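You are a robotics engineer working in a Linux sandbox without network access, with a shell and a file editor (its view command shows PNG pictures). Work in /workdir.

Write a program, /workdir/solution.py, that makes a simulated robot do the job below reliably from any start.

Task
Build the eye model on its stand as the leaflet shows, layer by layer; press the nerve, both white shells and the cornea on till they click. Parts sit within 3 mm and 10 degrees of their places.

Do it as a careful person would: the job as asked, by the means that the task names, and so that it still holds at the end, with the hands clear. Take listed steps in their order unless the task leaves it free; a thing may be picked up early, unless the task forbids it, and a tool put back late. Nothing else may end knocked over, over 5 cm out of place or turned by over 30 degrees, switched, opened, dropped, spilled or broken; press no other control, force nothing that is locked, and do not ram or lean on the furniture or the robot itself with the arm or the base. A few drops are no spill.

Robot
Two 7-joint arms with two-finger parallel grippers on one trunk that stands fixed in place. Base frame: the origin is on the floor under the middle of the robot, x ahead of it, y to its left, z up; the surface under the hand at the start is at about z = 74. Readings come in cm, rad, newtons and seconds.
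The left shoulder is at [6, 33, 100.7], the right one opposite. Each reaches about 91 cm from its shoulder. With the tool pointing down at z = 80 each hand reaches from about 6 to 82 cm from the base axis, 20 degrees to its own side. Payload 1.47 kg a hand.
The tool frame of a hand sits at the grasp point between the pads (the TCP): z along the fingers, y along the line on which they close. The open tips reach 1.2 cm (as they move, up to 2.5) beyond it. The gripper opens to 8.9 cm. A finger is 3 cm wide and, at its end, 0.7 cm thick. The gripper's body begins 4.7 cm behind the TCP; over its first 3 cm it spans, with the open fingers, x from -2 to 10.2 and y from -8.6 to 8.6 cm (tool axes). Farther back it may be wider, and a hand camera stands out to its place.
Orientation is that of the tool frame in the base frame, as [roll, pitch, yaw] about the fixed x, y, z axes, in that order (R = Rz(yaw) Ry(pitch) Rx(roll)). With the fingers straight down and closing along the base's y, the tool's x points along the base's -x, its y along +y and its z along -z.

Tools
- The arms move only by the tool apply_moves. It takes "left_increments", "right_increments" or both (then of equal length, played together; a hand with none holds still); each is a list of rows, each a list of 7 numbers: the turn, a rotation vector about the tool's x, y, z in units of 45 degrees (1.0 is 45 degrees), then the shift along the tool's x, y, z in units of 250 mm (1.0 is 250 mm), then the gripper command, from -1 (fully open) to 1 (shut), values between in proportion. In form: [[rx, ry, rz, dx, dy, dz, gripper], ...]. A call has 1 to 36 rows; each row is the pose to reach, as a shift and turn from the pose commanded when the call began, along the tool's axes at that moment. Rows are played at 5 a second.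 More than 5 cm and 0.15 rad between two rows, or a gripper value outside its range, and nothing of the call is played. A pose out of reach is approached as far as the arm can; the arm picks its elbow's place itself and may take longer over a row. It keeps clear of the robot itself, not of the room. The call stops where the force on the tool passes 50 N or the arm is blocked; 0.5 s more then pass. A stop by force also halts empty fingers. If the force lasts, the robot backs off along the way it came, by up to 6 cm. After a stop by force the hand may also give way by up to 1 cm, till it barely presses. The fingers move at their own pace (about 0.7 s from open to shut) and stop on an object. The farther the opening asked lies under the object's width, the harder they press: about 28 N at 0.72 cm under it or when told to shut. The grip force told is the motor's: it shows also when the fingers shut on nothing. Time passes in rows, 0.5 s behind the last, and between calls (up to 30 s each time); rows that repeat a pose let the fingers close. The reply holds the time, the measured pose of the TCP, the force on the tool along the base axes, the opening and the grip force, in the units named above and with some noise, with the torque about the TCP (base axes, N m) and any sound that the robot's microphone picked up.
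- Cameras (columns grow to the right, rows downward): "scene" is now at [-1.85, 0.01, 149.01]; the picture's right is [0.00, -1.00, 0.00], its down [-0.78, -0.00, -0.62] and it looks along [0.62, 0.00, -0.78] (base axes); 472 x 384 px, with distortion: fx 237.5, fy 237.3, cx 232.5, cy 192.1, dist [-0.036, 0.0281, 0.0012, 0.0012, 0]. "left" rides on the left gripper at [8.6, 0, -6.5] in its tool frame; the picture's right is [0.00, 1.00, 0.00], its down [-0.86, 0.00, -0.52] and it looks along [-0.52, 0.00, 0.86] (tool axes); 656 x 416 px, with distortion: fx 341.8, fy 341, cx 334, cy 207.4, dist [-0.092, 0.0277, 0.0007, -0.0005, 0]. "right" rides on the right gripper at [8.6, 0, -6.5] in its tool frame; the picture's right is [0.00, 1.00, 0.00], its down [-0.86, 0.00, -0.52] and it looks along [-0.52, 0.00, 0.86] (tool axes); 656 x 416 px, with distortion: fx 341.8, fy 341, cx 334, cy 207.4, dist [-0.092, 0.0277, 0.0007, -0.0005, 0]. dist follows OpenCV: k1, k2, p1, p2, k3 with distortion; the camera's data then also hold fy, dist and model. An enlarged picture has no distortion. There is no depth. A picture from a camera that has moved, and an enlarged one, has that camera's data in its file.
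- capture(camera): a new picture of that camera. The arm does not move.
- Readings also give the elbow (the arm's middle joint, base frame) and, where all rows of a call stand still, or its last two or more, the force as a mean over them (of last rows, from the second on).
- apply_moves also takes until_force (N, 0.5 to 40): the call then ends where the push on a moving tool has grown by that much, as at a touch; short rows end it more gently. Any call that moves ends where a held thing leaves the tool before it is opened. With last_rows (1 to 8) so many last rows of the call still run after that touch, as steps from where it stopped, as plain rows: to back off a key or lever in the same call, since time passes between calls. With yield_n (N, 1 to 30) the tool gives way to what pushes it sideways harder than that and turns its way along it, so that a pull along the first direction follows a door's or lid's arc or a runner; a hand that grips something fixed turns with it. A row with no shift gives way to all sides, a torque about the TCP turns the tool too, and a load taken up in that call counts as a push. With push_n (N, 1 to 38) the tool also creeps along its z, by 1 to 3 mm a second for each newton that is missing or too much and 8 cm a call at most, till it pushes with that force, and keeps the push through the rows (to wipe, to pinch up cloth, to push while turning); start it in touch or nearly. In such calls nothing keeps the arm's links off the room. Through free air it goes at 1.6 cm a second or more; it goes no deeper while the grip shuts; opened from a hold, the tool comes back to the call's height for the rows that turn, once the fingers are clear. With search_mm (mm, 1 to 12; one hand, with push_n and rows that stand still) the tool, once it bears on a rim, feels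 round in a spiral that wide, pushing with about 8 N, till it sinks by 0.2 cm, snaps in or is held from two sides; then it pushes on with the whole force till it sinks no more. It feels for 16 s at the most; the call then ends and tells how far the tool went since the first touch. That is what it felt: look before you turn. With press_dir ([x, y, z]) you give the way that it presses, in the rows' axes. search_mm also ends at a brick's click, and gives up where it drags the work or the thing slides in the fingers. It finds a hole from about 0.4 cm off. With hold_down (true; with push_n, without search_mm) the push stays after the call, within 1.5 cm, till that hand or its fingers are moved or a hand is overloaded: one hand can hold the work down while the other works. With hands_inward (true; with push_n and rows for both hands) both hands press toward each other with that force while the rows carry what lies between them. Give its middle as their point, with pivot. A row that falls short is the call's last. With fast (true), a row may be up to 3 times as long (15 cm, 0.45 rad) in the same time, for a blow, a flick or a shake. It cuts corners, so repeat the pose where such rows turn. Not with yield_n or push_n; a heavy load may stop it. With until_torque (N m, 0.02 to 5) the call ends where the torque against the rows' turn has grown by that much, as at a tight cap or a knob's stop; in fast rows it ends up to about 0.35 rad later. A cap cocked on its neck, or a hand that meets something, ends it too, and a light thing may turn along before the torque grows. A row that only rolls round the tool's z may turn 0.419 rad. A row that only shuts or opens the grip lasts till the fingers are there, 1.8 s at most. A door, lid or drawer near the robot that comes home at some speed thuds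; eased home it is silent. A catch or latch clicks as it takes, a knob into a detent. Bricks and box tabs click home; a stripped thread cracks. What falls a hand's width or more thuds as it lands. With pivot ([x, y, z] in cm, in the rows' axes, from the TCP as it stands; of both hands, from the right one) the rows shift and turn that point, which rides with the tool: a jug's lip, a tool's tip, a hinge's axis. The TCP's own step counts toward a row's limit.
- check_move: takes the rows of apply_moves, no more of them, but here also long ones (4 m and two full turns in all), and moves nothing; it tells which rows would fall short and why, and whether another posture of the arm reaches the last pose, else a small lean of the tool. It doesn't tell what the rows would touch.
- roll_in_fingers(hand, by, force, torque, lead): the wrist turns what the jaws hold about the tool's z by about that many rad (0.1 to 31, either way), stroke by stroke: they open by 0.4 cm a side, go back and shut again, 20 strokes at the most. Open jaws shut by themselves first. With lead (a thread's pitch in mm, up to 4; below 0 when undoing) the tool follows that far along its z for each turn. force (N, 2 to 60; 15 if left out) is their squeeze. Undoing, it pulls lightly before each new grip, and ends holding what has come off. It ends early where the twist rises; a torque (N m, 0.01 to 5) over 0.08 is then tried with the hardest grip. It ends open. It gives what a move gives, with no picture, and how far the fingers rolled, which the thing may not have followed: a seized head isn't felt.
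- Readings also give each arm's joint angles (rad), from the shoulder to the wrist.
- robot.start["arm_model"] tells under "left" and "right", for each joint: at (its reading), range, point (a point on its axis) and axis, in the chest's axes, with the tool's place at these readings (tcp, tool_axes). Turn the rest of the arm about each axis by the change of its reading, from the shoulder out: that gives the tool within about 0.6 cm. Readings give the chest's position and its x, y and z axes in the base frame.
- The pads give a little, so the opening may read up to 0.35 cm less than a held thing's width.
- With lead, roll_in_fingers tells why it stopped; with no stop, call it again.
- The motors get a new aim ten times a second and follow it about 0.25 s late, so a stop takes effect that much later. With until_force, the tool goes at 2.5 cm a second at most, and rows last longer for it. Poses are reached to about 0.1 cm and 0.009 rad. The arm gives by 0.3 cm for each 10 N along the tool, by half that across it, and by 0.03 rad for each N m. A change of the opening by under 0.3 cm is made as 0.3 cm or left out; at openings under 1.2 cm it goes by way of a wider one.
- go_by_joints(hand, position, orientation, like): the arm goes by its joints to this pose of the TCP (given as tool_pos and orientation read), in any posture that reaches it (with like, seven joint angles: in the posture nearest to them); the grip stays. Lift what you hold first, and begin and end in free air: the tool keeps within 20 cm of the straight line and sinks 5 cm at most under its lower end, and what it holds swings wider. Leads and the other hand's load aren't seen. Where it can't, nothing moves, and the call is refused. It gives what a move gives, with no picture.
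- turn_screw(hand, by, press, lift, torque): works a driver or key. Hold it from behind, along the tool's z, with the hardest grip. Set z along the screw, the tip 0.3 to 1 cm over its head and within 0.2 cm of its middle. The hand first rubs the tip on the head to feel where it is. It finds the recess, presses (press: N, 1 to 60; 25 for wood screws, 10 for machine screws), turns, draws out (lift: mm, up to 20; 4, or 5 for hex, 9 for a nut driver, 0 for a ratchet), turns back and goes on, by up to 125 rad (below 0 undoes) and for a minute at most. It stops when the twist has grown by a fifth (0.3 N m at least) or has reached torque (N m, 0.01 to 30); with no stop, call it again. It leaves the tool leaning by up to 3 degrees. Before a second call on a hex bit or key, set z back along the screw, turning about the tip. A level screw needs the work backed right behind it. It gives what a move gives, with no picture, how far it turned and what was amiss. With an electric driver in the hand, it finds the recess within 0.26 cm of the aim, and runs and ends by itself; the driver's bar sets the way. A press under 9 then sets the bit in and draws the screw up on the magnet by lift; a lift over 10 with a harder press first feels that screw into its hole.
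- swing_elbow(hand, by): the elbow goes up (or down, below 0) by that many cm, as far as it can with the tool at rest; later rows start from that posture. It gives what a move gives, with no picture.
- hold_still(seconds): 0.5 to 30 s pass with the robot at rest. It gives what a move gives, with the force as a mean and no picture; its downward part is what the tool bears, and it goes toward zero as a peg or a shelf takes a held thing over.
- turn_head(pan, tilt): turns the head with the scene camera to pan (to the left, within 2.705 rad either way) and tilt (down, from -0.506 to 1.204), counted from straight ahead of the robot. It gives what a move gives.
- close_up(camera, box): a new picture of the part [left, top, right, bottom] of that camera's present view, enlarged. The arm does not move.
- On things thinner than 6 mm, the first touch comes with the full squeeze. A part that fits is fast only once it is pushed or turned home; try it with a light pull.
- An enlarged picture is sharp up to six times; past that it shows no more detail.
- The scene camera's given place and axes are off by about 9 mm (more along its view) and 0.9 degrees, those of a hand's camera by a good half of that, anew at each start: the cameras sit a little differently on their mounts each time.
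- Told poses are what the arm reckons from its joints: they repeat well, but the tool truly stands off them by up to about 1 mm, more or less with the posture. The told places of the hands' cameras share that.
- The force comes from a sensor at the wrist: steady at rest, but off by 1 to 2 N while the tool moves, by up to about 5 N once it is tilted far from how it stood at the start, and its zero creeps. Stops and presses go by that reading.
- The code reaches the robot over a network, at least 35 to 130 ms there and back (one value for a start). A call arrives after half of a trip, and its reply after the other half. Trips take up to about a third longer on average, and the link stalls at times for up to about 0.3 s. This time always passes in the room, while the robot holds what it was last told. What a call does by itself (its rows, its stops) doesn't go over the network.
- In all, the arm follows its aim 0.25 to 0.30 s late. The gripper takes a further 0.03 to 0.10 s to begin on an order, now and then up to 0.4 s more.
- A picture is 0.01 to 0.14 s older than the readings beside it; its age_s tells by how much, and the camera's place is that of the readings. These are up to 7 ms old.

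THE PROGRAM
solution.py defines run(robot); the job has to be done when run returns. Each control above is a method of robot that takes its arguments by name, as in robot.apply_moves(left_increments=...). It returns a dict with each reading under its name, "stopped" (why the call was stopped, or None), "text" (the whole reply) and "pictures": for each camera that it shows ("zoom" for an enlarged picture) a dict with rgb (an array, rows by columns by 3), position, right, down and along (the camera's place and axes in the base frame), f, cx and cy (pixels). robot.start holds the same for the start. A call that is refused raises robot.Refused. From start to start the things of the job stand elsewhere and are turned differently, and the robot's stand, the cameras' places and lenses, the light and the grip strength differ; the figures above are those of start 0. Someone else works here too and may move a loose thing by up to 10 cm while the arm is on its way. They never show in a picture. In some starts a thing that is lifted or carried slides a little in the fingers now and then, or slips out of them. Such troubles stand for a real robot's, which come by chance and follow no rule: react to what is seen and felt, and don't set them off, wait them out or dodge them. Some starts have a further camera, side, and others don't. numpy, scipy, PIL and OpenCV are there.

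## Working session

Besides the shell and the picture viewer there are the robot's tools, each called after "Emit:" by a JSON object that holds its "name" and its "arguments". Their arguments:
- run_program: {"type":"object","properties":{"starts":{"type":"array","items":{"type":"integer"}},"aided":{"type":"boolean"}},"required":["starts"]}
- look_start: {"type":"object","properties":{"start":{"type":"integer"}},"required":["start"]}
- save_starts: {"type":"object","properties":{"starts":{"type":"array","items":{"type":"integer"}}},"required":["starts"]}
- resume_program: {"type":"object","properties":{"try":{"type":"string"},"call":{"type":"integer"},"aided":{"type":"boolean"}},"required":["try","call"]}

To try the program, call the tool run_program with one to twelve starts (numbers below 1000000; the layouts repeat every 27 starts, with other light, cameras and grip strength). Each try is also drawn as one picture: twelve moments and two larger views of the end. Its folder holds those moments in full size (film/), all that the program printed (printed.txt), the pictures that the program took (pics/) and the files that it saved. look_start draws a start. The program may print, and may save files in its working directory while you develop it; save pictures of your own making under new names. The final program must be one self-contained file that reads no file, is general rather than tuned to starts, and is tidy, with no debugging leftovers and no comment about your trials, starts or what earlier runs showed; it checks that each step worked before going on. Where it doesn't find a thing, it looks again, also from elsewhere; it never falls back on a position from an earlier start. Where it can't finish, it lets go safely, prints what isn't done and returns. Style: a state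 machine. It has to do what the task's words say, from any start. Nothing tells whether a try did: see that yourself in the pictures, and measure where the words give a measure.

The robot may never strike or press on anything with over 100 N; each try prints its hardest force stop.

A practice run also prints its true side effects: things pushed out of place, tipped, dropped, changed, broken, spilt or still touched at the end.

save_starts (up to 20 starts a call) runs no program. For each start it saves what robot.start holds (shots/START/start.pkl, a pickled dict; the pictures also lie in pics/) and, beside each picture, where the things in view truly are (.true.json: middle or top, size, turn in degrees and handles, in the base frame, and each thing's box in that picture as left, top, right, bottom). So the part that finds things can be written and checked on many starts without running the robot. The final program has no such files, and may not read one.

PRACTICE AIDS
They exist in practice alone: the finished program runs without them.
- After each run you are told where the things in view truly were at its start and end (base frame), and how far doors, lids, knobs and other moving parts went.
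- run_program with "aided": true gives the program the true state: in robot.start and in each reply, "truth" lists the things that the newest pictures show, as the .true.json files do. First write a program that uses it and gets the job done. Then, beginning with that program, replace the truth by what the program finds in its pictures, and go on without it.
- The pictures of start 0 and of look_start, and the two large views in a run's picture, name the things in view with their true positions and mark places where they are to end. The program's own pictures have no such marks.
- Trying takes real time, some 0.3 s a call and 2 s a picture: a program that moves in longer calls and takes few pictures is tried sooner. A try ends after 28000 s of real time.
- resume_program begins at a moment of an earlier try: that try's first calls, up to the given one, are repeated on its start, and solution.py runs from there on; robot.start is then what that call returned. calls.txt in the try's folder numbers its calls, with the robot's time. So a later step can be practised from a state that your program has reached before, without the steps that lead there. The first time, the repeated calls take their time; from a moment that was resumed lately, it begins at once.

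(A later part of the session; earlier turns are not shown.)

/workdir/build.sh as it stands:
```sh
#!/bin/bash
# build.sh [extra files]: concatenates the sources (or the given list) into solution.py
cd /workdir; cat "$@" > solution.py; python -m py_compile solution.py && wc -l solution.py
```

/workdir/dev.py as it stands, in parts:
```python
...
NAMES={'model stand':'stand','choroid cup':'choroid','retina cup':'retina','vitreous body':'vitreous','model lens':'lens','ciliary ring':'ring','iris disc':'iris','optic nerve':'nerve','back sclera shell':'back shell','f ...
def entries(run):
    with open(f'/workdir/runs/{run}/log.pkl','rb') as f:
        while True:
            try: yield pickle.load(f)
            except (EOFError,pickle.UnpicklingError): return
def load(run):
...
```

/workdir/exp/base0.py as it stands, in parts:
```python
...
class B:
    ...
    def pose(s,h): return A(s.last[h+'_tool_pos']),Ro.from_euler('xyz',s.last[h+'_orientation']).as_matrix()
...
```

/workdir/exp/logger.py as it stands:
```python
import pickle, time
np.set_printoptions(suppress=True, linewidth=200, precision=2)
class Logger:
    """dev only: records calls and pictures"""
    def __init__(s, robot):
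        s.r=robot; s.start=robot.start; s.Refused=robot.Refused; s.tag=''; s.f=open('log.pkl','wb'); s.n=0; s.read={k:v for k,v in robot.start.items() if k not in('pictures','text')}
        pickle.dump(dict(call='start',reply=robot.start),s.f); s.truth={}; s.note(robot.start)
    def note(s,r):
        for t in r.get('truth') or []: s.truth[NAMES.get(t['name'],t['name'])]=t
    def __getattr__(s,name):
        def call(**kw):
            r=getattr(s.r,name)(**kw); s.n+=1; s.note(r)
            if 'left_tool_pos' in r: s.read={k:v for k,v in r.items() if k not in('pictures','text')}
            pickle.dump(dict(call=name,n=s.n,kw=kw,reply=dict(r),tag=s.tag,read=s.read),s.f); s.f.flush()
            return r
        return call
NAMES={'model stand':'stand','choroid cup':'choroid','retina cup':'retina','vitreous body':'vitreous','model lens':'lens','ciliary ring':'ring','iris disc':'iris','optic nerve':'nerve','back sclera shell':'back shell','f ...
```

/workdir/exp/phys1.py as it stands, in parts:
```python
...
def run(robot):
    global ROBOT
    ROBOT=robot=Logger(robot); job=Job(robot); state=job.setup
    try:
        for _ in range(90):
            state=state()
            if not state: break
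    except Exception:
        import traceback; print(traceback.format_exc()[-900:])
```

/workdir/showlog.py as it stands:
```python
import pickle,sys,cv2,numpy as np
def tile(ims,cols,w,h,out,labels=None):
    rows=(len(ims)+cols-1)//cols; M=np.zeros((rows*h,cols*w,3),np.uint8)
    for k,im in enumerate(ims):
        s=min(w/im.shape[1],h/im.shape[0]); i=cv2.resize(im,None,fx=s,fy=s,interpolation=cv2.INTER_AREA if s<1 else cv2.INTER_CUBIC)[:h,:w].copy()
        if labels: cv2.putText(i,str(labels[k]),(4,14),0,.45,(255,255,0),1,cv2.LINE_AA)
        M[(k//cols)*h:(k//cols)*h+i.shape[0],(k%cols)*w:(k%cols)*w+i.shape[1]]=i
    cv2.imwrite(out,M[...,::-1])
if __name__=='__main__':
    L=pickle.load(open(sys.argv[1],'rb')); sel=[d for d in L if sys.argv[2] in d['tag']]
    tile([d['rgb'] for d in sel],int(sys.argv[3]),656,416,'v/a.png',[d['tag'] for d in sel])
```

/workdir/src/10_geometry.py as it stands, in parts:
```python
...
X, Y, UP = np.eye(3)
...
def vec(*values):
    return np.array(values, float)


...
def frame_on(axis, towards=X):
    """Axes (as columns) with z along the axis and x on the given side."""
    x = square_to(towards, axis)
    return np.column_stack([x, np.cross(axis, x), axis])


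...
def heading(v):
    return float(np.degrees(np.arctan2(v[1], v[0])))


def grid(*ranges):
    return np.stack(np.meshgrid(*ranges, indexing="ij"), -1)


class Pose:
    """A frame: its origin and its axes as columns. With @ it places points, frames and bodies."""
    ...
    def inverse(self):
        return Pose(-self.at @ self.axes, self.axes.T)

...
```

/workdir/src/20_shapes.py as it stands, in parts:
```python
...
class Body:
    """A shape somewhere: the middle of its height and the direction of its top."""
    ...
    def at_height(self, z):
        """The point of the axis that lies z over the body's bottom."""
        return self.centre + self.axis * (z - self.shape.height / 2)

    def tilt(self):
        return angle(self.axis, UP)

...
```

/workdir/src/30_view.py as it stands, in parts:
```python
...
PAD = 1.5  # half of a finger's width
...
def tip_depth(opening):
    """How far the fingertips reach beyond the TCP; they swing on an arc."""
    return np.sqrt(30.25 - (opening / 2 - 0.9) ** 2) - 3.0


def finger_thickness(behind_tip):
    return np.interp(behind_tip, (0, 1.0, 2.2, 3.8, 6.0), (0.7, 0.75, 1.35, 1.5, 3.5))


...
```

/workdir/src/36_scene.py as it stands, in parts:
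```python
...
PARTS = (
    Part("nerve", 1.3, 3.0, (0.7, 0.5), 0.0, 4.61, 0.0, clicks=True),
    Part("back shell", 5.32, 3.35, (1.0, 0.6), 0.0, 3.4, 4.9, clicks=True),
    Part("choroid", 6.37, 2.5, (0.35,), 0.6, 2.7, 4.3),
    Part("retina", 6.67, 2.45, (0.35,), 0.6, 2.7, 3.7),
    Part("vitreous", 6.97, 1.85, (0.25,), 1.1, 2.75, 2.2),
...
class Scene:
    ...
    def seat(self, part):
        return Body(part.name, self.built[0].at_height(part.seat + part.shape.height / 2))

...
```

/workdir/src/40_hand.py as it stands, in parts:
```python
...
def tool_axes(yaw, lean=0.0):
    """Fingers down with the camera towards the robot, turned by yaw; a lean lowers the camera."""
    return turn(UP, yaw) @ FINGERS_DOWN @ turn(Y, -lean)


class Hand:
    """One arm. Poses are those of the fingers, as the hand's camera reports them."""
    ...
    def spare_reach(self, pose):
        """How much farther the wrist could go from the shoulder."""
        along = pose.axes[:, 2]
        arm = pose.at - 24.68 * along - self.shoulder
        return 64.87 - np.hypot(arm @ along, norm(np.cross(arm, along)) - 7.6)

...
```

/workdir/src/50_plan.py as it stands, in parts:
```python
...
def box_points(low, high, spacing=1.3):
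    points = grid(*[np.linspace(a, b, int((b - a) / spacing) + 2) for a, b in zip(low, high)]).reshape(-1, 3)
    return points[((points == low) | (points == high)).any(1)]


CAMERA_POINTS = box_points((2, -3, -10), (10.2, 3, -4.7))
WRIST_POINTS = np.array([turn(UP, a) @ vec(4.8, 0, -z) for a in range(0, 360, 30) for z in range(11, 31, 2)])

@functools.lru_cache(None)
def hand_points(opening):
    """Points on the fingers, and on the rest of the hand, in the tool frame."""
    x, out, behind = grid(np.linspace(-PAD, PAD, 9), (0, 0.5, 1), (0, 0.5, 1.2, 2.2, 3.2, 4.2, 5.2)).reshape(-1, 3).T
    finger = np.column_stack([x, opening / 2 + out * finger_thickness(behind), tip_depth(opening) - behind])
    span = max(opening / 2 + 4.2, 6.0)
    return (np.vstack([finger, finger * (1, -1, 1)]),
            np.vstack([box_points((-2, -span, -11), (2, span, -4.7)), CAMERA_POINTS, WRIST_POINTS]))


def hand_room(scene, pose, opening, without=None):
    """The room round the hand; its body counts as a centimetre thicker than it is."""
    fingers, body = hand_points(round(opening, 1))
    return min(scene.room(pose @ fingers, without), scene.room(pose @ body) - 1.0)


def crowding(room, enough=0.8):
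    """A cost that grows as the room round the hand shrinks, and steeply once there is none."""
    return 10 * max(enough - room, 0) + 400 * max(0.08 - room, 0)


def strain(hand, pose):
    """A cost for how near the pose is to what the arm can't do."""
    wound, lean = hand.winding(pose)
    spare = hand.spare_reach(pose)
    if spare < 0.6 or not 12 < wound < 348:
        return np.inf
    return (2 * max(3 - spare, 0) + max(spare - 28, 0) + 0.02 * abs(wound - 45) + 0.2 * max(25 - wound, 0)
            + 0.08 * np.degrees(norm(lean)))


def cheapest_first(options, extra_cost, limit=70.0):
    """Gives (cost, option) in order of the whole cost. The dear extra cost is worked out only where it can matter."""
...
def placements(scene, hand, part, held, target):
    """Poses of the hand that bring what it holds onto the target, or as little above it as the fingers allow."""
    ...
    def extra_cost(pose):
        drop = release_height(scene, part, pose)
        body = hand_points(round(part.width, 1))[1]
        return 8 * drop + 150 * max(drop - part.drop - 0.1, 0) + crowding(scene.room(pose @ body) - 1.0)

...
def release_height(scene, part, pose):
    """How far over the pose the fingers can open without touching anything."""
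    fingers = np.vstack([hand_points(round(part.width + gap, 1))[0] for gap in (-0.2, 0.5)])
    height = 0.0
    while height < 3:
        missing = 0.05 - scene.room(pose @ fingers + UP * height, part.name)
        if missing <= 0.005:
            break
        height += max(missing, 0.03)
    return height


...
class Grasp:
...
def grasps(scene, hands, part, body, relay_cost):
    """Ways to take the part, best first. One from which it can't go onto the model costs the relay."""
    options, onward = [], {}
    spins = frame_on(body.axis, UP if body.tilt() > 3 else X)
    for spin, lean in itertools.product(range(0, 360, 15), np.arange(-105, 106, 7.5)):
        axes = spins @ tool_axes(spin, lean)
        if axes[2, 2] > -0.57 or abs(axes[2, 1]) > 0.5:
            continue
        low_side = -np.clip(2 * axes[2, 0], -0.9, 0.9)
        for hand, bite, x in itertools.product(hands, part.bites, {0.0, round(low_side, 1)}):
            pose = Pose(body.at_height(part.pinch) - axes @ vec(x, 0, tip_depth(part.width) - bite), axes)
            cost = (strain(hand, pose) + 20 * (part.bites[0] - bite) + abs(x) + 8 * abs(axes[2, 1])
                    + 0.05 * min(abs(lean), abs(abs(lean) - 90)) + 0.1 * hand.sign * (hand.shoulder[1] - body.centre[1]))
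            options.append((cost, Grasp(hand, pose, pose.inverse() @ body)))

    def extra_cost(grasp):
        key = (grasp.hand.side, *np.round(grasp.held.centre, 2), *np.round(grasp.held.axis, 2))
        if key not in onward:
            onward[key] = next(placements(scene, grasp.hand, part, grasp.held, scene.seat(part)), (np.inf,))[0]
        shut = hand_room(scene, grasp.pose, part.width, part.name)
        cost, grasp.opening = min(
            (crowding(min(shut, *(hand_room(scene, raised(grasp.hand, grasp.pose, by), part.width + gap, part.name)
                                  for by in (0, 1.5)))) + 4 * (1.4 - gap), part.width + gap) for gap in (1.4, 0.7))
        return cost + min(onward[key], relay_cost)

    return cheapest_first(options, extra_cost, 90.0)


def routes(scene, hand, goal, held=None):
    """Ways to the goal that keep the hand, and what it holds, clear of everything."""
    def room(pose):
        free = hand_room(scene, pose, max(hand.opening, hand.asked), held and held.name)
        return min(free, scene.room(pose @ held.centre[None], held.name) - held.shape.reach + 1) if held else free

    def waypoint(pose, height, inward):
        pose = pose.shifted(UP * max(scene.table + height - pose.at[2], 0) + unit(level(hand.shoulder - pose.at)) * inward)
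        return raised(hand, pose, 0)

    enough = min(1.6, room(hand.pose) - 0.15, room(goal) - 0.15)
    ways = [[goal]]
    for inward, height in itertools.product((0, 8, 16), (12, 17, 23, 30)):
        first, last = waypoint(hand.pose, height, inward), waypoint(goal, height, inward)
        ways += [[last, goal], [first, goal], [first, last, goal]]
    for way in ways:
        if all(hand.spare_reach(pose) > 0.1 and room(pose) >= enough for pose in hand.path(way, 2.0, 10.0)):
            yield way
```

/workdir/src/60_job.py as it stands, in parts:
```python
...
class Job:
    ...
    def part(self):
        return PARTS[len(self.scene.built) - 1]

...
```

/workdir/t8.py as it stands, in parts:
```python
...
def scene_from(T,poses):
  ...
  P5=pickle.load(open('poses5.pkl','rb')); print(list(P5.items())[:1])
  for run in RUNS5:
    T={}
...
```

Emit:
{"name": "run_program", "arguments": {"starts": [27,28], "aided": true}}

```text
start 27: the program ran to its end; ended at 535 s after 470 calls; force stops 0; side effects: none; picture: runs/006_start27/film.png
truly, at the start (base frame, cm): model stand middle [50.6, -2.8, 75.2], turned -33.0 degrees; choroid cup middle [64.6, 14.9, 76.4], turned 61.0 degrees; retina cup middle [67.7, -14.4, 75.6], turned 78.0 degrees; vitreous body middle [50.7, -22.5, 76.2], turned -14.0 degrees; model lens middle [50.5, -17.2, 76.0], turned -90.0 degrees; ciliary ring middle [49.4, 21.5, 75.2], turned -62.0 degrees; iris disc middle [57.2, 13.9, 75.8], turned -98.0 degrees; optic nerve middle [59.1, 24.8, 75.6], turned -126.0 degrees; back sclera shell middle [66.4, 24.8, 76.5], turned -161.0 degrees; front sclera shell middle [66.0, -29.2, 75.8], turned 106.0 degrees; cornea middle [51.3, -29.7, 75.5], turned 165.0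 degrees; left model board middle [58.8, 18.2, 74.9], turned -98.0 degrees; right model board middle [56.7, -21.7, 74.8], turned -90.0 degrees; orange t-shirt middle [55.2, 43.7, 76.8], its own corners (two of the hem, then the upper outer ends) [[48.9, 45.5, 74.2], [51.7, 36.8, 74.2], [54.8, 34.1, 74.1], [50.8, 51.9, 74.1]], the middle of its top edge [65.1, 41.6, 74.2], 20% lying open
truly, at the end (base frame, cm): model stand middle [50.6, -2.8, 75.2], turned -33.0 degrees; choroid cup middle [64.6, 14.9, 76.4], turned 61.0 degrees; retina cup middle [67.7, -14.4, 75.6], turned 78.0 degrees; vitreous body middle [50.7, -22.5, 76.2], turned -14.0 degrees; model lens middle [50.5, -17.2, 76.0], turned -90.0 degrees; ciliary ring middle [49.4, 21.5, 75.2], turned -62.0 degrees; iris disc middle [57.2, 13.9, 75.8], turned -98.0 degrees; optic nerve middle [40.4, -10.0, 74.8], turned -142.0 degrees; back sclera shell middle [66.4, 24.8, 76.5], turned -161.0 degrees; front sclera shell middle [66.0, -29.2, 75.8], turned 106.0 degrees; cornea middle [51.3, -29.7, 75.5], turned 165.0 degrees; right model board middle [56.7, -21.7, 74.8], turned -90.0 degrees; left model board middle [58.8, 18.2, 74.9], turned -98.0 degrees; eye model leaflet middle [82.0, -6.3, 87.3], turned -93.0 degrees

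start 28: the program ran to its end; ended at 570 s after 470 calls; force stops 0; side effects: none; picture: runs/006_start28/film.png
truly, at the start (base frame, cm): model stand middle [64.7, -2.7, 75.2], turned -2.0 degrees; choroid cup middle [69.6, 8.6, 76.2], turned -36.0 degrees; retina cup middle [69.2, -17.7, 76.2], turned -95.0 degrees; vitreous body middle [63.2, -17.1, 76.2], turned -95.0 degrees; model lens middle [57.5, -16.6, 76.0], turned -95.0 degrees; ciliary ring middle [54.0, 10.2, 75.3], turned -163.0 degrees; iris disc middle [62.0, 11.5, 75.8], turned -85.0 degrees; optic nerve middle [44.5, 19.5, 74.8], turned 20.0 degrees; back sclera shell middle [64.9, 22.1, 76.5], turned -70.0 degrees; front sclera shell middle [63.6, -26.8, 76.1], turned -175.0 degrees; cornea middle [54.9, -29.3, 75.5], turned 145.0 degrees; right model board middle [63.3, -21.7, 74.8], turned -95.0 degrees; orange t-shirt middle [60.2, 43.7, 76.8], its own corners (two of the hem, then the upper outer ends) [[53.9, 45.5, 74.2], [56.7, 36.8, 74.2], [59.8, 34.1, 74.1], [55.8, 51.9, 74.1]], the middle of its top edge [70.1, 41.6, 74.2], 20% lying open
truly, at the end (base frame, cm): model stand middle [64.7, -2.7, 75.2], turned -2.0 degrees; choroid cup middle [69.6, 8.6, 76.2], turned -36.0 degrees; retina cup middle [69.2, -17.7, 76.2], turned -95.0 degrees; vitreous body middle [63.2, -17.1, 76.2], turned -95.0 degrees; model lens middle [57.5, -16.6, 76.0], turned -95.0 degrees; ciliary ring middle [54.0, 10.2, 75.3], turned -163.0 degrees; iris disc middle [62.0, 11.5, 75.8], turned -85.0 degrees; optic nerve middle [50.8, 1.1, 74.8], turned -125.0 degrees; back sclera shell middle [64.9, 22.1, 76.5], turned -70.0 degrees; front sclera shell middle [63.6, -26.8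, 76.1], turned -175.0 degrees; cornea middle [54.9, -29.3, 75.5], turned 145.0 degrees; left model board middle [62.6, 16.1, 74.9], turned -85.0 degrees; right model board middle [63.3, -21.7, 74.8], turned -95.0 degrees; eye model leaflet middle [85.6, -0.5, 87.3], turned -92.0 degrees; orange t-shirt middle [60.2, 43.7, 76.8], its own corners (two of the hem, then the upper outer ends) [[53.9, 45.5, 74.2], [56.7, 36.8, 74.2], [59.8, 34.1, 74.1], [55.8, 51.9, 74.1]], the middle of its top edge [70.1, 41.6, 74.2], 20% lying open; trial lens board middle [66.2, -2.7, 40.2], turned -90.0 degrees
```

```bash
cd /workdir && head -22 runs/006_start27/dev.txt | cut -c1-260; echo; head -12 runs/006_start28/dev.txt | cut -c1-260
```

```text
11 #14 stand [50.50 -2.90 75.16] err [-0.10 -0.10 -0.04] tilt 0 [8.50 0.36 -6.33]
23 #27 stand [50.67 -2.59 75.19] err [0.07 0.21 -0.01] tilt 0 [8.52 0.35 -6.99]
33 #36 inspect nerve [59.05 24.72 75.53] [-0.82 0.58 0.00] 0.85 err [-0.05 -0.08 -0.07] tilt 90
37 #39 grasp 42.71 [0.69 -0.00 2.00] [-1.00 -0.00 -0.00] [-0.00 0.00 -1.00] 153.34 2.98 [2.64 -0.52 -2.43 1.96 -0.45 0.83 -0.17]
43 #43 shut True 1.52 28.00 [0.30 -0.30 0.10]
44 #45 held [0.75 0.02 1.97] [-1.00 -0.00 0.02] 0.79 1.52
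50 #48 relay True [40.50 -9.75 74.79] [0.12 -0.05 0.04]
59 #56 inspect nerve [40.60 -9.77 74.80] [-0.63 0.77 0.01] 0.84 err [-0.10 -0.07 -0.00] tilt 90
63 #59 grasp 44.12 [0.69 0.00 1.80] [-1.00 -0.00 -0.00] [-0.00 0.01 -1.00] 180.24 2.98 [3.02 -1.00 -1.88 1.84 -1.05 1.17 0.64]
69 #63 shut True 1.52 18.40 [0.50 -0.40 -0.20]
70 #65 held [0.62 0.02 1.74] [-1.00 -0.00 0.03] 0.72 1.52
73 #68 relay True [40.50 -9.75 74.79] [-0.01 0.06 0.03]
82 #76 inspect nerve [40.48 -9.66 74.76] [-0.63 0.78 0.00] 0.84 err [-0.12 -0.06 -0.04] tilt 90
86 #79 grasp 46.39 [0.70 0.00 2.00] [-1.00 -0.00 -0.00] [-0.00 0.00 -1.00] 180.19 2.98 [3.01 -1.02 -1.85 1.85 -1.08 1.20 0.65]
92 #83 shut True 1.52 17.60 [0.00 -0.20 0.10]
93 #85 held [0.80 0.02 1.90] [-1.00 -0.00 0.02] 0.75 1.52
96 #88 relay True [40.25 -10.00 74.79] [-0.09 -0.07 0.01]
106 #96 inspect nerve [40.17 -10.04 74.77] [-0.62 0.78 -0.01] 0.84 err [-0.03 -0.04 -0.03] tilt 90
110 #99 grasp 46.45 [0.69 0.00 2.00] [-1.00 0.00 -0.00] [0.00 -0.00 -1.00] 179.89 2.98 [3.01 -1.02 -1.85 1.86 -1.09 1.19 0.65]
116 #103 shut True 1.52 28.00 [0.20 -0.50 -0.10]
117 #105 held [0.69 0.02 1.93] [-1.00 -0.00 0.02] 0.73 1.52
120 #108 relay True [40.25 -10.00 74.79] [-0.03 -0.00 0.05]

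18 #14 stand [64.52 -2.65 75.14] err [-0.18 0.05 -0.06] tilt 0 [9.03 0.01 -6.49]
32 #27 stand [64.72 -2.54 75.14] err [0.02 0.16 -0.06] tilt 0 [7.99 0.20 -5.74]
45 #36 inspect nerve [44.37 19.56 74.72] [0.33 -0.94 -0.01] 0.83 err [-0.13 0.06 -0.08] tilt 90
50 #39 grasp 46.25 [-0.69 0.00 2.00] [1.00 0.00 -0.00] [-0.00 0.01 -1.00] 129.70 2.98 [0.68 0.10 -0.33 2.45 0.05 0.60 -0.92]
56 #43 shut True 1.56 17.00 [-0.10 0.10 -0.10]
57 #45 held [-0.81 0.01 2.03] [1.00 0.00 -0.02] 0.71 1.56
64 #48 relay True [50.75 1.00 74.79] [0.00 -0.02 0.06]
71 #56 inspect nerve [50.57 1.05 74.73] [-0.82 0.58 0.01] 0.85 err [-0.13 0.05 -0.07] tilt 90
76 #59 grasp 45.66 [0.69 0.00 2.00] [-1.00 -0.00 -0.00] [-0.01 0.00 -1.00] 180.33 2.98 [0.80 0.46 -0.20 1.92 0.12 0.78 -0.08]
81 #63 shut True 1.52 17.20 [-0.20 0.20 0.30]
82 #65 held [0.69 0.01 1.92] [-1.00 -0.00 0.01] 0.73 1.52
85 #68 relay True [50.75 1.00 74.79] [-0.05 0.05 -0.01]
```

```bash
cd /workdir && python - <<'E'
from dev import *
for e in entries('006_start27'):
    if e.get('n',0) in range(36,40) or e.get('n',0) in range(56,60): print(e['n'],e['call'],e['reply']['text'][:400] if e['call']=='check_move' else '')
    if e.get('n',0)>60: break
from t8 import *
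T={}
for e in entries('005_start27'):
    for t in e['reply'].get('truth') or []: T.setdefault(NAMES.get(t['name'],t['name']),t)
P5=pickle.load(open('poses5.pkl','rb')); S=scene_from(T,{p.name:Body(p.name,*P5['005_start27',p.name][:2]) for p in PARTS}); h=Hand(R,'left'); p=PARTS[0]
b=Body('nerve',(40.6,-9.77,74.8),(-.63,.77,0))
for lean in (-60,-52,-45):
  for x in (0,-.9,-1.1):
    ax=tool_axes(heading(b.axis),lean); pose=Pose(b.at_height(3)-ax@vec(x,0,tip_depth(1.58)-.5),ax); held=pose.inverse()@b
    F,B=hand_points(1.6)
    print(lean,x,held.axis,strain(h,pose),h.spare_reach(pose),S.room(pose@F,'nerve'),S.room(pose@B),next(placements(S,h,p,held,S.seat(p)),(None,))[0])
E
```

```text
36 close_up 
37 check_move every row is in reach
38 check_move every row is in reach
39 apply_moves 
56 close_up 
57 check_move every row is in reach
58 check_move every row is in reach
59 apply_moves 
-60 0 [-0.5   0.   -0.87] 10.959235850609522 31.44818281452082 -0.7491335776611692 2.4173991374201194 3.1002558642667264
-60 -0.9 [-0.5   0.   -0.87] 11.023877006888068 31.512982477095306 0.030289285744828476 3.0 3.1182219726404043
-60 -1.1 [-0.5   0.   -0.87] 11.034974784566998 31.524114863000072 0.20349436650171526 3.0 3.1222671797694383
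-52 0 [-0.62  0.   -0.79] 11.2253736439181 32.3550253301097 -0.6899644249185855 3.0 3.940716443399101
-52 -0.9 [-0.62  0.   -0.79] 11.06267362415631 32.19249601503065 0.019245253327454748 3.0 3.992400372457368
-52 -1.1 [-0.62  0.   -0.79] 11.023267017954854 32.15312658119694 0.17684740404880017 3.0 3.996399730038762
-45 0 [-0.71  0.   -0.71] 10.652241992507953 32.34253547203929 -0.6143485801484161 3.0 4.7380270548112
-45 -0.9 [-0.71  0.   -0.71] 10.295808253810915 31.98627400918165 0.02204752291947898 3.0 10.875536677599666
-45 -1.1 [-0.71  0.   -0.71] 10.213787772063636 31.904290983767886 0.1634688791567811 3.0 25.68120947178114
```

```bash
cd /workdir && python - <<'E'
s=open('/workdir/src/50_plan.py').read()
a=s.index('@functools.lru_cache(None)'); b=s.index('def strain(')
s=s[:a]+'''@functools.lru_cache(None)
def finger_points(opening, margin=0.0):
    """Points on the fingers in the tool frame; a margin makes them wider and thicker, but no longer."""
    x, out, behind = grid(np.linspace(-1, 1, 9), (0, 0.5, 1), (0, 0.5, 1.2, 2.2, 3.2, 4.2, 5.2)).reshape(-1, 3).T
    finger = np.column_stack([x * (PAD + margin), opening / 2 + out * (finger_thickness(behind) + margin), tip_depth(opening) - behind])
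    return np.vstack([finger, finger * (1, -1, 1)])


@functools.lru_cache(None)
def body_points(opening):
    """Points on the rest of the hand, its camera and its wrist."""
    span = max(opening / 2 + 4.2, 6.0)
    return np.vstack([box_points((-2, -span, -11), (2, span, -4.7)), CAMERA_POINTS, WRIST_POINTS])


def hand_room(scene, pose, opening, without=None):
    """The room round the hand; its body counts as a centimetre thicker than it is."""
    opening = round(opening, 1)
    return min(scene.room(pose @ finger_points(opening), without), scene.room(pose @ body_points(opening)) - 1.0)


def crowding(room, enough=0.8):
    """A cost that grows as the room round the hand shrinks, and steeply once there is none."""
    return 10 * max(enough - room, 0) + 300 * max(0.1 - room, 0)


'''+s[b:]
s=s.replace("body = hand_points(round(part.width, 1))[1]","body = body_points(round(part.width, 1))")
s=s.replace("np.vstack([hand_points(round(part.width + gap, 1))[0] for gap in (-0.2, 0.5)])","np.vstack([finger_points(round(part.width + gap, 1)) for gap in (-0.2, 0.5)])")
a=s.index('    options, onward = [], {}'); b=s.index('def routes(')
s=s[:a]+'''    options, onward = [], {}
    spins = frame_on(body.axis, UP if body.tilt() > 3 else X)
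    for spin, lean in itertools.product(range(0, 360, 15), np.arange(-105, 106, 7.5)):
        axes = spins @ tool_axes(spin, lean)
        if axes[2, 2] > -0.57 or abs(axes[2, 1]) > 0.5:
            continue
        low_side = round(-np.clip(2 * axes[2, 0], -1.1, 1.1), 1)
        for hand, bite, x in itertools.product(hands, part.bites, {0.0, low_side}):
            pose = Pose(body.at_height(part.pinch) - axes @ vec(x, 0, tip_depth(part.width) - bite), axes)
            cost = (strain(hand, pose) + 10 * (part.bites[0] - bite) + abs(x) + 8 * abs(axes[2, 1])
                    + (0.15 * abs(lean) if part.name != "nerve" else 0) + 0.1 * hand.sign * (hand.shoulder[1] - body.centre[1]))
            options.append((cost, Grasp(hand, pose, pose.inverse() @ body)))

    def opening_cost(pose, gap):
        opening = round(part.width + gap, 1)
        thin, thick = (scene.room(pose @ finger_points(opening, margin), part.name) for margin in (0.0, 0.4))
        return crowding(thin, 0) + 15 * max(min(thin, 0.1) - thick, 0) + 4 * (1.4 - gap)

    def extra_cost(grasp):
        pose, width = grasp.pose, round(part.width, 1)
        cost, grasp.opening = min((opening_cost(pose, gap), width + gap) for gap in (1.4, 0.7))
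        cost += crowding(scene.room(pose @ finger_points(width), part.name), 0) + crowding(scene.room(pose @ body_points(width + 1.4)) - 1)
        key = (grasp.hand.side, *np.round(grasp.held.centre, 2), *np.round(grasp.held.axis, 2))
        if key not in onward and cost < 100:
            onward[key] = next(placements(scene, grasp.hand, part, grasp.held, scene.seat(part)), (np.inf,))[0]
        return cost + min(onward.get(key, np.inf), relay_cost)

    return cheapest_first(options, extra_cost, 100.0)


'''+s[b:]
open('/workdir/src/50_plan.py','w').write(s)
s=open('/workdir/src/36_scene.py').read()
s=s.replace('(0.7, 0.5), 0.0, 4.61','(0.55, 0.4), 0.0, 4.61')
open('/workdir/src/36_scene.py','w').write(s)
s=open('/workdir/exp/phys1.py').read()
s=s.replace("""        for _ in range(90):
            state=state()
""","""        seen={}
        for _ in range(90):
            k=(len(job.scene.built),state.__name__); seen[k]=seen.get(k,0)+1
            if seen[k]>2: print('loop',k); break
            state=state()
""")
open('/workdir/exp/phys1.py','w').write(s)
E
sed -i 's/for run in RUNS5:/for run in RUNS5[:int(sys.argv[1])]:/' t8.py; python t8.py 8
```

```text
[(('005_start27', 'nerve'), (array([59.1 , 24.78, 75.66]), array([-0.82,  0.57,  0.  ]), 0.8553110548937229))]
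27 ner t90 c20 l52 r38 w138 p4 d0.0|bac t0 c1 l0 r0 w38 p0 d0.0|cho t11 c6 l11 r0 w76 p2 d0.3|ret t16 c10 l9 r7 w29 p5 d0.5|vit t1 c8 l1 r0 w44 p7 d0.9|len t0 c2 l0 r0 w50 p1 d0.1|rin t26 c12 l3 r23 w187 p3 d0.1|iri t1 c4 l1 r0 w51 p2 d0.3|fro t11 c3 l11 r0 w23 p0 d0.0|cor t1 c1 l1 r0 w79 p0 d0.0 8.8s
28 ner t90 c33 l53 r38 w326 p4 d0.0|bac t0 c1 l0 r0 w41 p0 d0.0|cho t0 c5 l0 r0 w51 p3 d0.3|ret t0 c5 l0 r0 w44 p3 d0.4|vit t1 c9 l1 r0 w46 p7 d0.9|len t0 c2 l0 r0 w48 p1 d0.1|rin t1 c3 l1 r0 w41 p1 d0.0|iri t0 c5 l0 r0 w51 p3 d0.3|fro t0 c32 l0 r0 w51 p0 d0.0|cor t1 c1 l1 r0 w49 p0 d0.0 6.6s
29 ner t90 c26 l52 r38 w177 p5 d0.0|bac t0 c-0 l0 r0 w40 p0 d0.0|cho t0 c4 l0 r0 w39 p2 d0.3|ret t38 c40 l1 r38 w26 RELAY|vit t1 c10 l1 r0 w47 p7 d0.9|len t0 c4 l0 r0 w50 p1 d0.1|rin t0 c2 l0 r0 w30 p0 d0.0|iri t1 c3 l1 r0 w39 p2 d0.3|fro t16 c4 l16 r0 w101 p0 d0.0|cor t0 c3 l0 r0 w43 p0 d0.0 7.5s
30 ner t90 c24 l45 r45 w41 p11 d0.0|bac t0 c3 l8 r7 w38 p1 d0.0|cho t0 c8 l0 r0 w44 p2 d0.3|ret t0 c4 l0 r0 w49 p3 d0.4|vit t1 c9 l1 r0 w45 p7 d0.9|len t0 c2 l0 r0 w46 p1 d0.1|rin t1 c1 l1 r0 w41 p0 d0.0|iri t0 c4 l0 r0 w48 p2 d0.3|fro t0 c1 l0 r0 w33 p0 d0.0|cor t1 c2 l1 r0 w40 p0 d0.0 6.3s
31 ner t88 c23 l51 r38 w67 p4 d0.0|bac t0 c5 l0 r0 w40 p0 d0.0|cho t0 c5 l0 r0 w45 p3 d0.3|ret t0 c4 l0 r0 w40 p3 d0.4|vit t7 c10 l7 r0 w33 p7 d0.9|len t0 c2 l0 r0 w43 p1 d0.1|rin t1 c2 l1 r0 w45 p0 d0.0|iri t0 c5 l0 r0 w40 p2 d0.3|fro t12 c1 l12 r0 w67 p0 d0.0|cor t10 c3 l10 r0 w42 p0 d0.0 9.3s
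32 ner t90 c35 l0 r90 w171 RELAY|bac t0 c0 l0 r0 w48 p0 d0.0|cho t27 c12 l20 r7 w144 p5 d0.5|ret t0 c6 l0 r0 w50 p3 d0.4|vit t1 c11 l1 r0 w32 p7 d0.9|len t1 c4 l1 r0 w61 p1 d0.1|rin t1 c2 l1 r0 w111 p0 d0.0|iri t1 c4 l1 r0 w43 p2 d0.3|fro t3 c2 l3 r0 w41 p0 d0.0|cor t0 c8 l0 r0 w261 p0 d0.0 8.6s
34 ner t90 c33 l0 r90 w44 RELAY|bac t45 c20 l7 r52 w20 p5 d0.0|cho t0 c11 l7 r8 w39 p7 d0.5|ret t3 c8 l5 r8 w39 p5 d0.5|vit t0 c8 l0 r0 w51 p7 d0.9|len t0 c2 l0 r0 w41 p1 d0.1|rin t22 c9 l7 r15 w200 p2 d0.0|iri t0 c11 l7 r8 w41 p7 d0.4|fro t11 c6 l4 r15 w24 p3 d0.2|cor t0 c0 l0 r0 w44 p0 d0.0 8.4s
36 ner t90 c20 l53 r38 w294 p4 d0.0|bac t0 c-0 l0 r0 w43 p0 d0.0|cho t0 c4 l0 r0 w42 p2 d0.3|ret t32 c35 l36 r53 w158 p12 d0.7|vit t13 c14 l13 r0 w120 p8 d0.9|len t1 c6 l1 r0 w43 p3 d0.1|rin t1 c3 l1 r0 w167 p0 d0.0|iri t1 c4 l1 r0 w42 p2 d0.3|fro t0 c13 l0 r0 w46 p2 d0.0|cor t12 c8 l5 r7 w104 p3 d0.1 14.5s
```

```bash
cd /workdir && ./build.sh src/*.py exp/logger.py exp/phys1.py
```

```text
1330 solution.py
```

Emit:
{"name": "run_program", "arguments": {"starts": [27,29], "aided": true}}

```text
start 27: the program ran to its end; ended at 73 s after 136 calls; force stops 0; side effects: none; picture: runs/007_start27/film.png
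truly, at the start (base frame, cm): model stand middle [50.6, -2.8, 75.2], turned -33.0 degrees; choroid cup middle [64.6, 14.9, 76.4], turned 61.0 degrees; retina cup middle [67.7, -14.4, 75.6], turned 78.0 degrees; vitreous body middle [50.7, -22.5, 76.2], turned -14.0 degrees; model lens middle [50.5, -17.2, 76.0], turned -90.0 degrees; ciliary ring middle [49.4, 21.5, 75.2], turned -62.0 degrees; iris disc middle [57.2, 13.9, 75.8], turned -98.0 degrees; optic nerve middle [59.1, 24.8, 75.6], turned -126.0 degrees; back sclera shell middle [66.4, 24.8, 76.5], turned -161.0 degrees; front sclera shell middle [66.0, -29.2, 75.8], turned 106.0 degrees; cornea middle [51.3, -29.7, 75.5], turned 165.0 degrees; left model board middle [58.8, 18.2, 74.9], turned -98.0 degrees; right model board middle [56.7, -21.7, 74.8], turned -90.0 degrees; orange t-shirt middle [55.2, 43.7, 76.8], its own corners (two of the hem, then the upper outer ends) [[48.9, 45.5, 74.2], [51.7, 36.8, 74.2], [54.8, 34.1, 74.1], [50.8, 51.9, 74.1]], the middle of its top edge [65.1, 41.6, 74.2], 20% lying open
truly, at the end (base frame, cm): model stand middle [50.6, -2.8, 75.2], turned -33.0 degrees; choroid cup middle [64.6, 14.9, 76.4], turned 61.0 degrees; retina cup middle [67.7, -14.4, 75.6], turned 78.0 degrees; vitreous body middle [50.7, -22.5, 76.2], turned -14.0 degrees; model lens middle [50.5, -17.2, 76.0], turned -90.0 degrees; ciliary ring middle [49.4, 21.5, 75.2], turned -62.0 degrees; iris disc middle [57.2, 13.9, 75.8], turned -98.0 degrees; optic nerve middle [40.3, -9.9, 74.8], turned -142.0 degrees; back sclera shell middle [66.4, 24.8, 76.5], turned -161.0 degrees; front sclera shell middle [66.0, -29.2, 75.8], turned 106.0 degrees; cornea middle [51.3, -29.7, 75.5], turned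 165.0 degrees; right model board middle [56.7, -21.7, 74.8], turned -90.0 degrees; left model board middle [58.8, 18.2, 74.9], turned -98.0 degrees; eye model leaflet middle [82.0, -6.3, 87.3], turned -93.0 degrees
loop (1, 'inspect')

start 29: the program ran to its end; ended at 54 s after 48 calls; force stops 0; side effects: none; picture: runs/007_start29/film.png
truly, at the start (base frame, cm): model stand middle [48.7, 11.5, 75.2], turned 87.0 degrees; choroid cup middle [65.8, 23.6, 76.2], turned 81.0 degrees; retina cup middle [67.2, -1.2, 75.7], turned -164.0 degrees; vitreous body middle [56.2, -2.2, 76.2], turned -90.0 degrees; model lens middle [50.5, -2.2, 76.0], turned -90.0 degrees; ciliary ring middle [49.5, 33.4, 75.3], turned 125.0 degrees; iris disc middle [57.6, 25.8, 75.8], turned -81.0 degrees; optic nerve middle [55.6, 29.5, 75.6], turned 169.0 degrees; back sclera shell middle [59.8, 37.5, 76.5], turned 171.0 degrees; front sclera shell middle [60.2, -15.5, 76.1], turned 92.0 degrees; cornea middle [53.5, -8.4, 75.5], turned 40.0 degrees; right model board middle [56.7, -6.7, 74.8], turned -90.0 degrees; left model board middle [57.9, 30.4, 74.9], turned -81.0 degrees
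truly, at the end (base frame, cm): model stand middle [48.7, 11.5, 75.2], turned 87.0 degrees; choroid cup middle [65.8, 23.6, 76.2], turned 81.0 degrees; retina cup middle [67.2, -1.2, 75.7], turned -164.0 degrees; vitreous body middle [56.2, -2.2, 76.2], turned -90.0 degrees; model lens middle [50.5, -2.2, 76.0], turned -90.0 degrees; ciliary ring middle [49.5, 33.4, 75.3], turned 125.0 degrees; iris disc middle [57.6, 25.8, 75.8], turned -81.0 degrees; optic nerve middle [60.3, 34.1, 75.6], turned 97.0 degrees; back sclera shell middle [59.8, 37.5, 76.5], turned 171.0 degrees; front sclera shell middle [60.2, -15.5, 76.1], turned 92.0 degrees; cornea middle [53.5, -8.4, 75.5], turned 40.0 degrees; left model board middle [57.9, 30.4, 74.9], turned -81.0 degrees; orange t-shirt middle [55.2, 58.7, 76.8], its own corners (two of the hem, then the upper outer ends) [[48.9, 60.5, 74.2], [51.7, 51.8, 74.2], [54.8, 49.1, 74.1], [50.8, 66.9, 74.1]], the middle of its top edge [65.1, 56.6, 74.2], 20% lying open; right model board middle [56.7, -6.7, 74.8], turned -90.0 degrees
```

```bash
cd /workdir; cut -c1-230 runs/007_start27/dev.txt
```

```text
11 #14 stand [50.50 -2.90 75.16] err [-0.10 -0.10 -0.04] tilt 0 [8.50 0.36 -6.33]
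24 #27 stand [50.71 -2.61 75.22] err [0.11 0.19 0.02] tilt 0 [8.54 0.33 -6.98]
33 #36 inspect nerve [59.04 24.70 75.55] [-0.82 0.58 0.00] 0.85 err [-0.06 -0.10 -0.05] tilt 90
39 #39 grasp 21.51 [-0.68 0.00 2.65] [-0.61 0.00 -0.79] [0.65 -0.46 -0.61] 138.25 3.00 [2.01 -0.83 -2.06 2.56 -0.10 -0.46 -0.95]
44 #43 shut True 1.52 17.50 [0.40 0.30 -1.60]
45 #45 held [-0.65 0.02 2.65] [-0.59 0.00 -0.81] 0.86 1.52
45 #46 no reach 45.20 [48.45 -2.56 87.33] 1
45 #47 no reach 45.20 [48.45 -2.56 87.33] 2
45 #48 no reach 45.20 [48.45 -2.56 87.33] 2
45 #49 no reach 45.20 [48.45 -2.56 87.33] 3
45 #50 no reach 45.20 [48.42 -2.92 87.33] 1
45 #51 no reach 45.20 [48.42 -2.92 87.33] 2
45 #52 no reach 45.20 [48.42 -2.92 87.33] 2
45 #53 no reach 45.20 [48.42 -2.92 87.33] 3
45 #54 no reach 45.20 [48.45 -3.29 87.33] 1
45 #55 no reach 45.20 [48.45 -3.29 87.33] 2
45 #56 no reach 45.20 [48.45 -3.29 87.33] 2
45 #57 no reach 45.20 [48.45 -3.29 87.33] 3
45 #58 no reach 45.20 [48.55 -3.64 87.33] 1
45 #59 no reach 45.20 [48.55 -3.64 87.33] 2
45 #60 no reach 45.20 [48.55 -3.64 87.33] 2
45 #61 no reach 45.20 [48.55 -3.64 87.33] 3
45 #62 no reach 45.20 [48.71 -3.96 87.33] 1
45 #63 no reach 45.20 [48.71 -3.96 87.33] 2
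45 #64 no reach 45.20 [48.71 -3.96 87.33] 2
45 #65 no reach 45.20 [48.71 -3.96 87.33] 3
45 #66 no reach 45.20 [48.92 -4.26 87.33] 1
45 #67 no reach 45.20 [48.92 -4.26 87.33] 2
45 #68 no reach 45.20 [48.92 -4.26 87.33] 2
45 #69 no reach 45.20 [48.92 -4.26 87.33] 3
52 #72 relay False [40.50 -9.75 74.79] [0.06 -0.02 0.17]
56 #75 no reach 55.50 [39.17 -9.76 85.02] 1
56 #76 no reach 55.50 [39.17 -9.76 85.02] 2
56 #77 no reach 55.50 [39.17 -9.76 85.02] 2
56 #78 no reach 55.50 [39.17 -9.76 85.02] 3
56 #79 no reach 55.50 [39.22 -9.41 85.02] 1
56 #80 no reach 55.50 [39.22 -9.41 85.02] 2
56 #81 no reach 55.50 [39.22 -9.41 85.02] 2
56 #82 no reach 55.50 [39.22 -9.41 85.02] 3
56 #83 no reach 55.50 [39.22 -10.12 85.02] 1
56 #84 no reach 55.50 [39.22 -10.12 85.02] 2
56 #85 no reach 55.50 [39.22 -10.12 85.02] 2
56 #86 no reach 55.50 [39.22 -10.12 85.02] 3
56 #87 no reach 55.50 [39.17 -9.76 85.02] 1
56 #88 no reach 55.50 [39.17 -9.76 85.02] 2
56 #89 no reach 55.50 [39.17 -9.76 85.02] 2
56 #90 no reach 55.50 [39.17 -9.76 85.02] 3
56 #91 no reach 55.50 [39.22 -9.41 85.02] 1
56 #92 no reach 55.50 [39.22 -9.41 85.02] 2
56 #93 no reach 55.50 [39.22 -9.41 85.02] 2
56 #94 no reach 55.50 [39.22 -9.41 85.02] 3
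56 #95 no reach 55.50 [39.22 -10.12 85.02] 1
56 #96 no reach 55.50 [39.22 -10.12 85.02] 2
56 #97 no reach 55.50 [39.22 -10.12 85.02] 2
56 #98 no reach 55.50 [39.22 -10.12 85.02] 3
56 #98 inspect nerve [40.56 -9.76 74.95] [-0.63 0.78 0.01] 0.00 err [-0.14 0.04 0.15] tilt 90
60 #101 grasp 21.76 [-0.68 0.00 2.50] [-0.61 -0.00 -0.79] [0.50 -0.61 -0.61] 179.95 3.00 [3.03 -1.15 -1.90 2.46 0.56 -1.10 -1.24]
64 #105 shut True 1.52 17.10 [-0.30 0.10 -1.20]
66 #107 held [-0.67 0.02 2.49] [-0.58 -0.00 -0.81] 0.86 1.52
66 #108 no reach 65.70 [48.55 -2.53 87.20] 1
66 #109 no reach 65.70 [48.55 -2.53 87.20] 2
66 #110 no reach 65.70 [48.55 -2.53 87.20] 2
66 #111 no reach 65.70 [48.55 -2.53 87.20] 3
66 #112 no reach 65.70 [48.51 -2.88 87.20] 1
66 #113 no reach 65.70 [48.51 -2.88 87.20] 2
66 #114 no reach 65.70 [48.51 -2.88 87.20] 2
66 #115 no reach 65.70 [48.51 -2.88 87.20] 3
66 #116 no reach 65.70 [48.54 -3.22 87.20] 1
66 #117 no reach 65.70 [48.54 -3.22 87.20] 2
66 #118 no reach 65.70 [48.54 -3.22 87.20] 2
66 #119 no reach 65.70 [48.54 -3.22 87.20] 3
66 #120 no reach 65.70 [48.62 -3.56 87.20] 1
66 #121 no reach 65.70 [48.62 -3.56 87.20] 2
66 #122 no reach 65.70 [48.62 -3.56 87.20] 2
66 #123 no reach 65.70 [48.62 -3.56 87.20] 3
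66 #124 no reach 65.70 [48.77 -3.88 87.20] 1
66 #125 no reach 65.70 [48.77 -3.88 87.20] 2
66 #126 no reach 65.70 [48.77 -3.88 87.20] 2
66 #127 no reach 65.70 [48.77 -3.88 87.20] 3
66 #128 no reach 65.70 [48.96 -4.16 87.20] 1
66 #129 no reach 65.70 [48.96 -4.16 87.20] 2
66 #130 no reach 65.70 [48.96 -4.16 87.20] 2
66 #131 no reach 65.70 [48.96 -4.16 87.20] 3
71 #134 relay False [40.25 -10.00 74.79] [-0.04 -0.00 0.10]
```

```bash
cd /workdir && python - <<'E'
from dev import *
for e in entries('007_start27'):
    if e.get('n',0) in (46,47,49,75,78,108): print(e['n'],e['call'],len(e['kw']['left_increments']),e['reply']['text'][:900])
    if e['call']=='apply_moves' and e['n']>28: print(e['n'],e['read']['left_joint angles'],e['read']['left_elbow'],e['read']['left_tool_pos'],e['read']['time'])
E
cut -c1-230 runs/007_start29/dev.txt
```

```text
30 [0.859, -0.361, -1.23, 2.372, 0.433, 1.194, -3.053] [4.0, 42.81, 128.69] [42.1, 34.08, 94.1] 29.0
32 [2.501, -0.494, -2.239, 1.937, -0.48, 0.949, -2.119] [21.89, 39.7, 125.0] [57.97, 24.27, 85.56] 31.1
35 [2.67, -0.457, -2.416, 1.897, -0.377, 0.927, -1.14] [22.31, 37.39, 125.2] [59.17, 23.47, 85.77] 33.4
39 [2.012, -0.834, -2.061, 2.562, -0.105, -0.456, -0.951] [20.22, 52.11, 118.5] [57.72, 25.74, 81.76] 38.7
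41 [2.054, -0.904, -2.119, 2.541, -0.122, -0.494, -0.986] [21.49, 52.81, 116.7] [57.78, 25.7, 79.66] 40.1
42 [2.096, -0.951, -2.168, 2.524, -0.129, -0.531, -1.018] [22.61, 52.9, 115.3] [57.73, 25.64, 77.81] 41.5
43 [2.093, -0.949, -2.168, 2.524, -0.131, -0.531, -1.018] [22.49, 52.99, 115.3] [57.69, 25.74, 77.82] 44.0
44 [2.018, -0.836, -2.063, 2.562, -0.099, -0.461, -0.955] [20.3, 52.09, 118.5] [57.73, 25.65, 81.63] 45.2
46 check_move 5 left hand would fall short: row 4, 5 (row 4: joint 1, 7 at its end (1 is at the shoulder); short by 3.9 cm and 0.367 rad; another posture of the arm reaches the last pose)
47 check_move 6 left hand would fall short: row 4, 5, 6 (row 4: joint 1, 7 at its end (1 is at the shoulder); short by 3.9 cm and 0.367 rad; another posture of the arm reaches the last pose)
49 check_move 7 left hand would fall short: row 5, 6, 7 (row 5: joint 1, 7 at its end (1 is at the shoulder); short by 4.1 cm and 0.384 rad; another posture of the arm reaches the last pose)
71 [3.06, -1.19, -1.993, 2.464, 0.422, -1.15, -1.166] [34.3, 30.51, 109.6] [39.45, -8.35, 78.96] 49.9
72 [3.061, -1.276, -2.012, 2.433, 0.386, -1.175, -1.218] [35.01, 30.5, 107.09] [39.55, -8.4, 77.0] 52.4
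73 [3.061, -1.276, -2.012, 2.433, 0.386, -1.175, -1.218] [35.01, 30.5, 107.09] [39.55, -8.4, 77.0] 54.4
74 [3.023, -1.169, -1.911, 2.473, 0.51, -1.14, -1.225] [34.01, 31.4, 110.49] [39.45, -8.37, 81.0] 55.5
75 check_move 5 left hand would fall short: row 2, 3, 4, 5 (row 2: joint 1 at its end (1 is at the shoulder); short by 0.2 cm and 0.087 rad; another posture of the arm reaches the last pose)
78 check_move 7 left hand would fall short: row 4, 5, 6, 7 (row 4: joint 1 at its end (1 is at the shoulder); short by 0.5 cm and 0.524 rad; another posture of the arm reaches the last pose)
101 [3.026, -1.15, -1.901, 2.456, 0.559, -1.105, -1.237] [33.81, 31.19, 111.07] [39.69, -8.59, 81.02] 59.5
103 [3.053, -1.213, -1.95, 2.436, 0.499, -1.143, -1.243] [34.39, 30.61, 109.1] [39.67, -8.52, 78.87] 60.9
104 [3.061, -1.274, -1.991, 2.417, 0.435, -1.155, -1.241] [34.89, 30.51, 107.18] [39.68, -8.54, 76.87] 62.3
105 [3.061, -1.276, -1.991, 2.416, 0.435, -1.155, -1.241] [34.89, 30.51, 107.18] [39.69, -8.54, 76.89] 64.5
106 [3.025, -1.161, -1.89, 2.452, 0.569, -1.11, -1.26] [33.9, 31.31, 110.93] [39.62, -8.63, 80.95] 65.7
108 check_move 5 left hand would fall short: row 3, 4, 5 (row 3: joint 1, 7 at its end (1 is at the shoulder); short by 0.4 cm and 0.105 rad; another posture of the arm reaches the last pose)
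133 [3.053, -1.248, -1.972, 2.45, 0.419, -1.18, -1.218] [34.78, 30.7, 108.11] [39.33, -8.6, 78.71] 68.3
134 [3.06, -1.319, -2.004, 2.428, 0.361, -1.203, -1.243] [35.19, 30.6, 105.89] [39.25, -8.65, 76.85] 70.6
135 [3.06, -1.319, -2.004, 2.428, 0.361, -1.203, -1.243] [35.19, 30.6, 105.89] [39.25, -8.63, 76.83] 72.0
136 [3.025, -1.216, -1.902, 2.47, 0.487, -1.173, -1.25] [34.51, 31.4, 109.28] [39.17, -8.61, 80.89] 73.2
11 #14 stand [48.62 11.42 75.16] err [-0.08 -0.08 -0.04] tilt 0 [9.48 -0.54 -7.36]
25 #27 stand [48.66 11.60 75.24] err [-0.04 0.10 0.04] tilt 0 [8.78 -0.46 -7.28]
35 #36 inspect nerve [55.56 29.41 75.58] [-1.00 0.10 0.01] 0.86 err [-0.04 -0.09 -0.02] tilt 90
40 #39 grasp 26.54 [-0.68 0.00 2.50] [-0.61 -0.00 -0.79] [0.78 -0.08 -0.61] 177.64 3.00 [1.45 0.56 -1.26 2.52 2.72 0.52 -2.27]
46 #43 shut True 0.88 0.00 [-0.80 0.00 0.30]
47 #45 held [-0.72 -0.05 2.53] [-0.61 0.02 -0.79] 0.00 0.88
```

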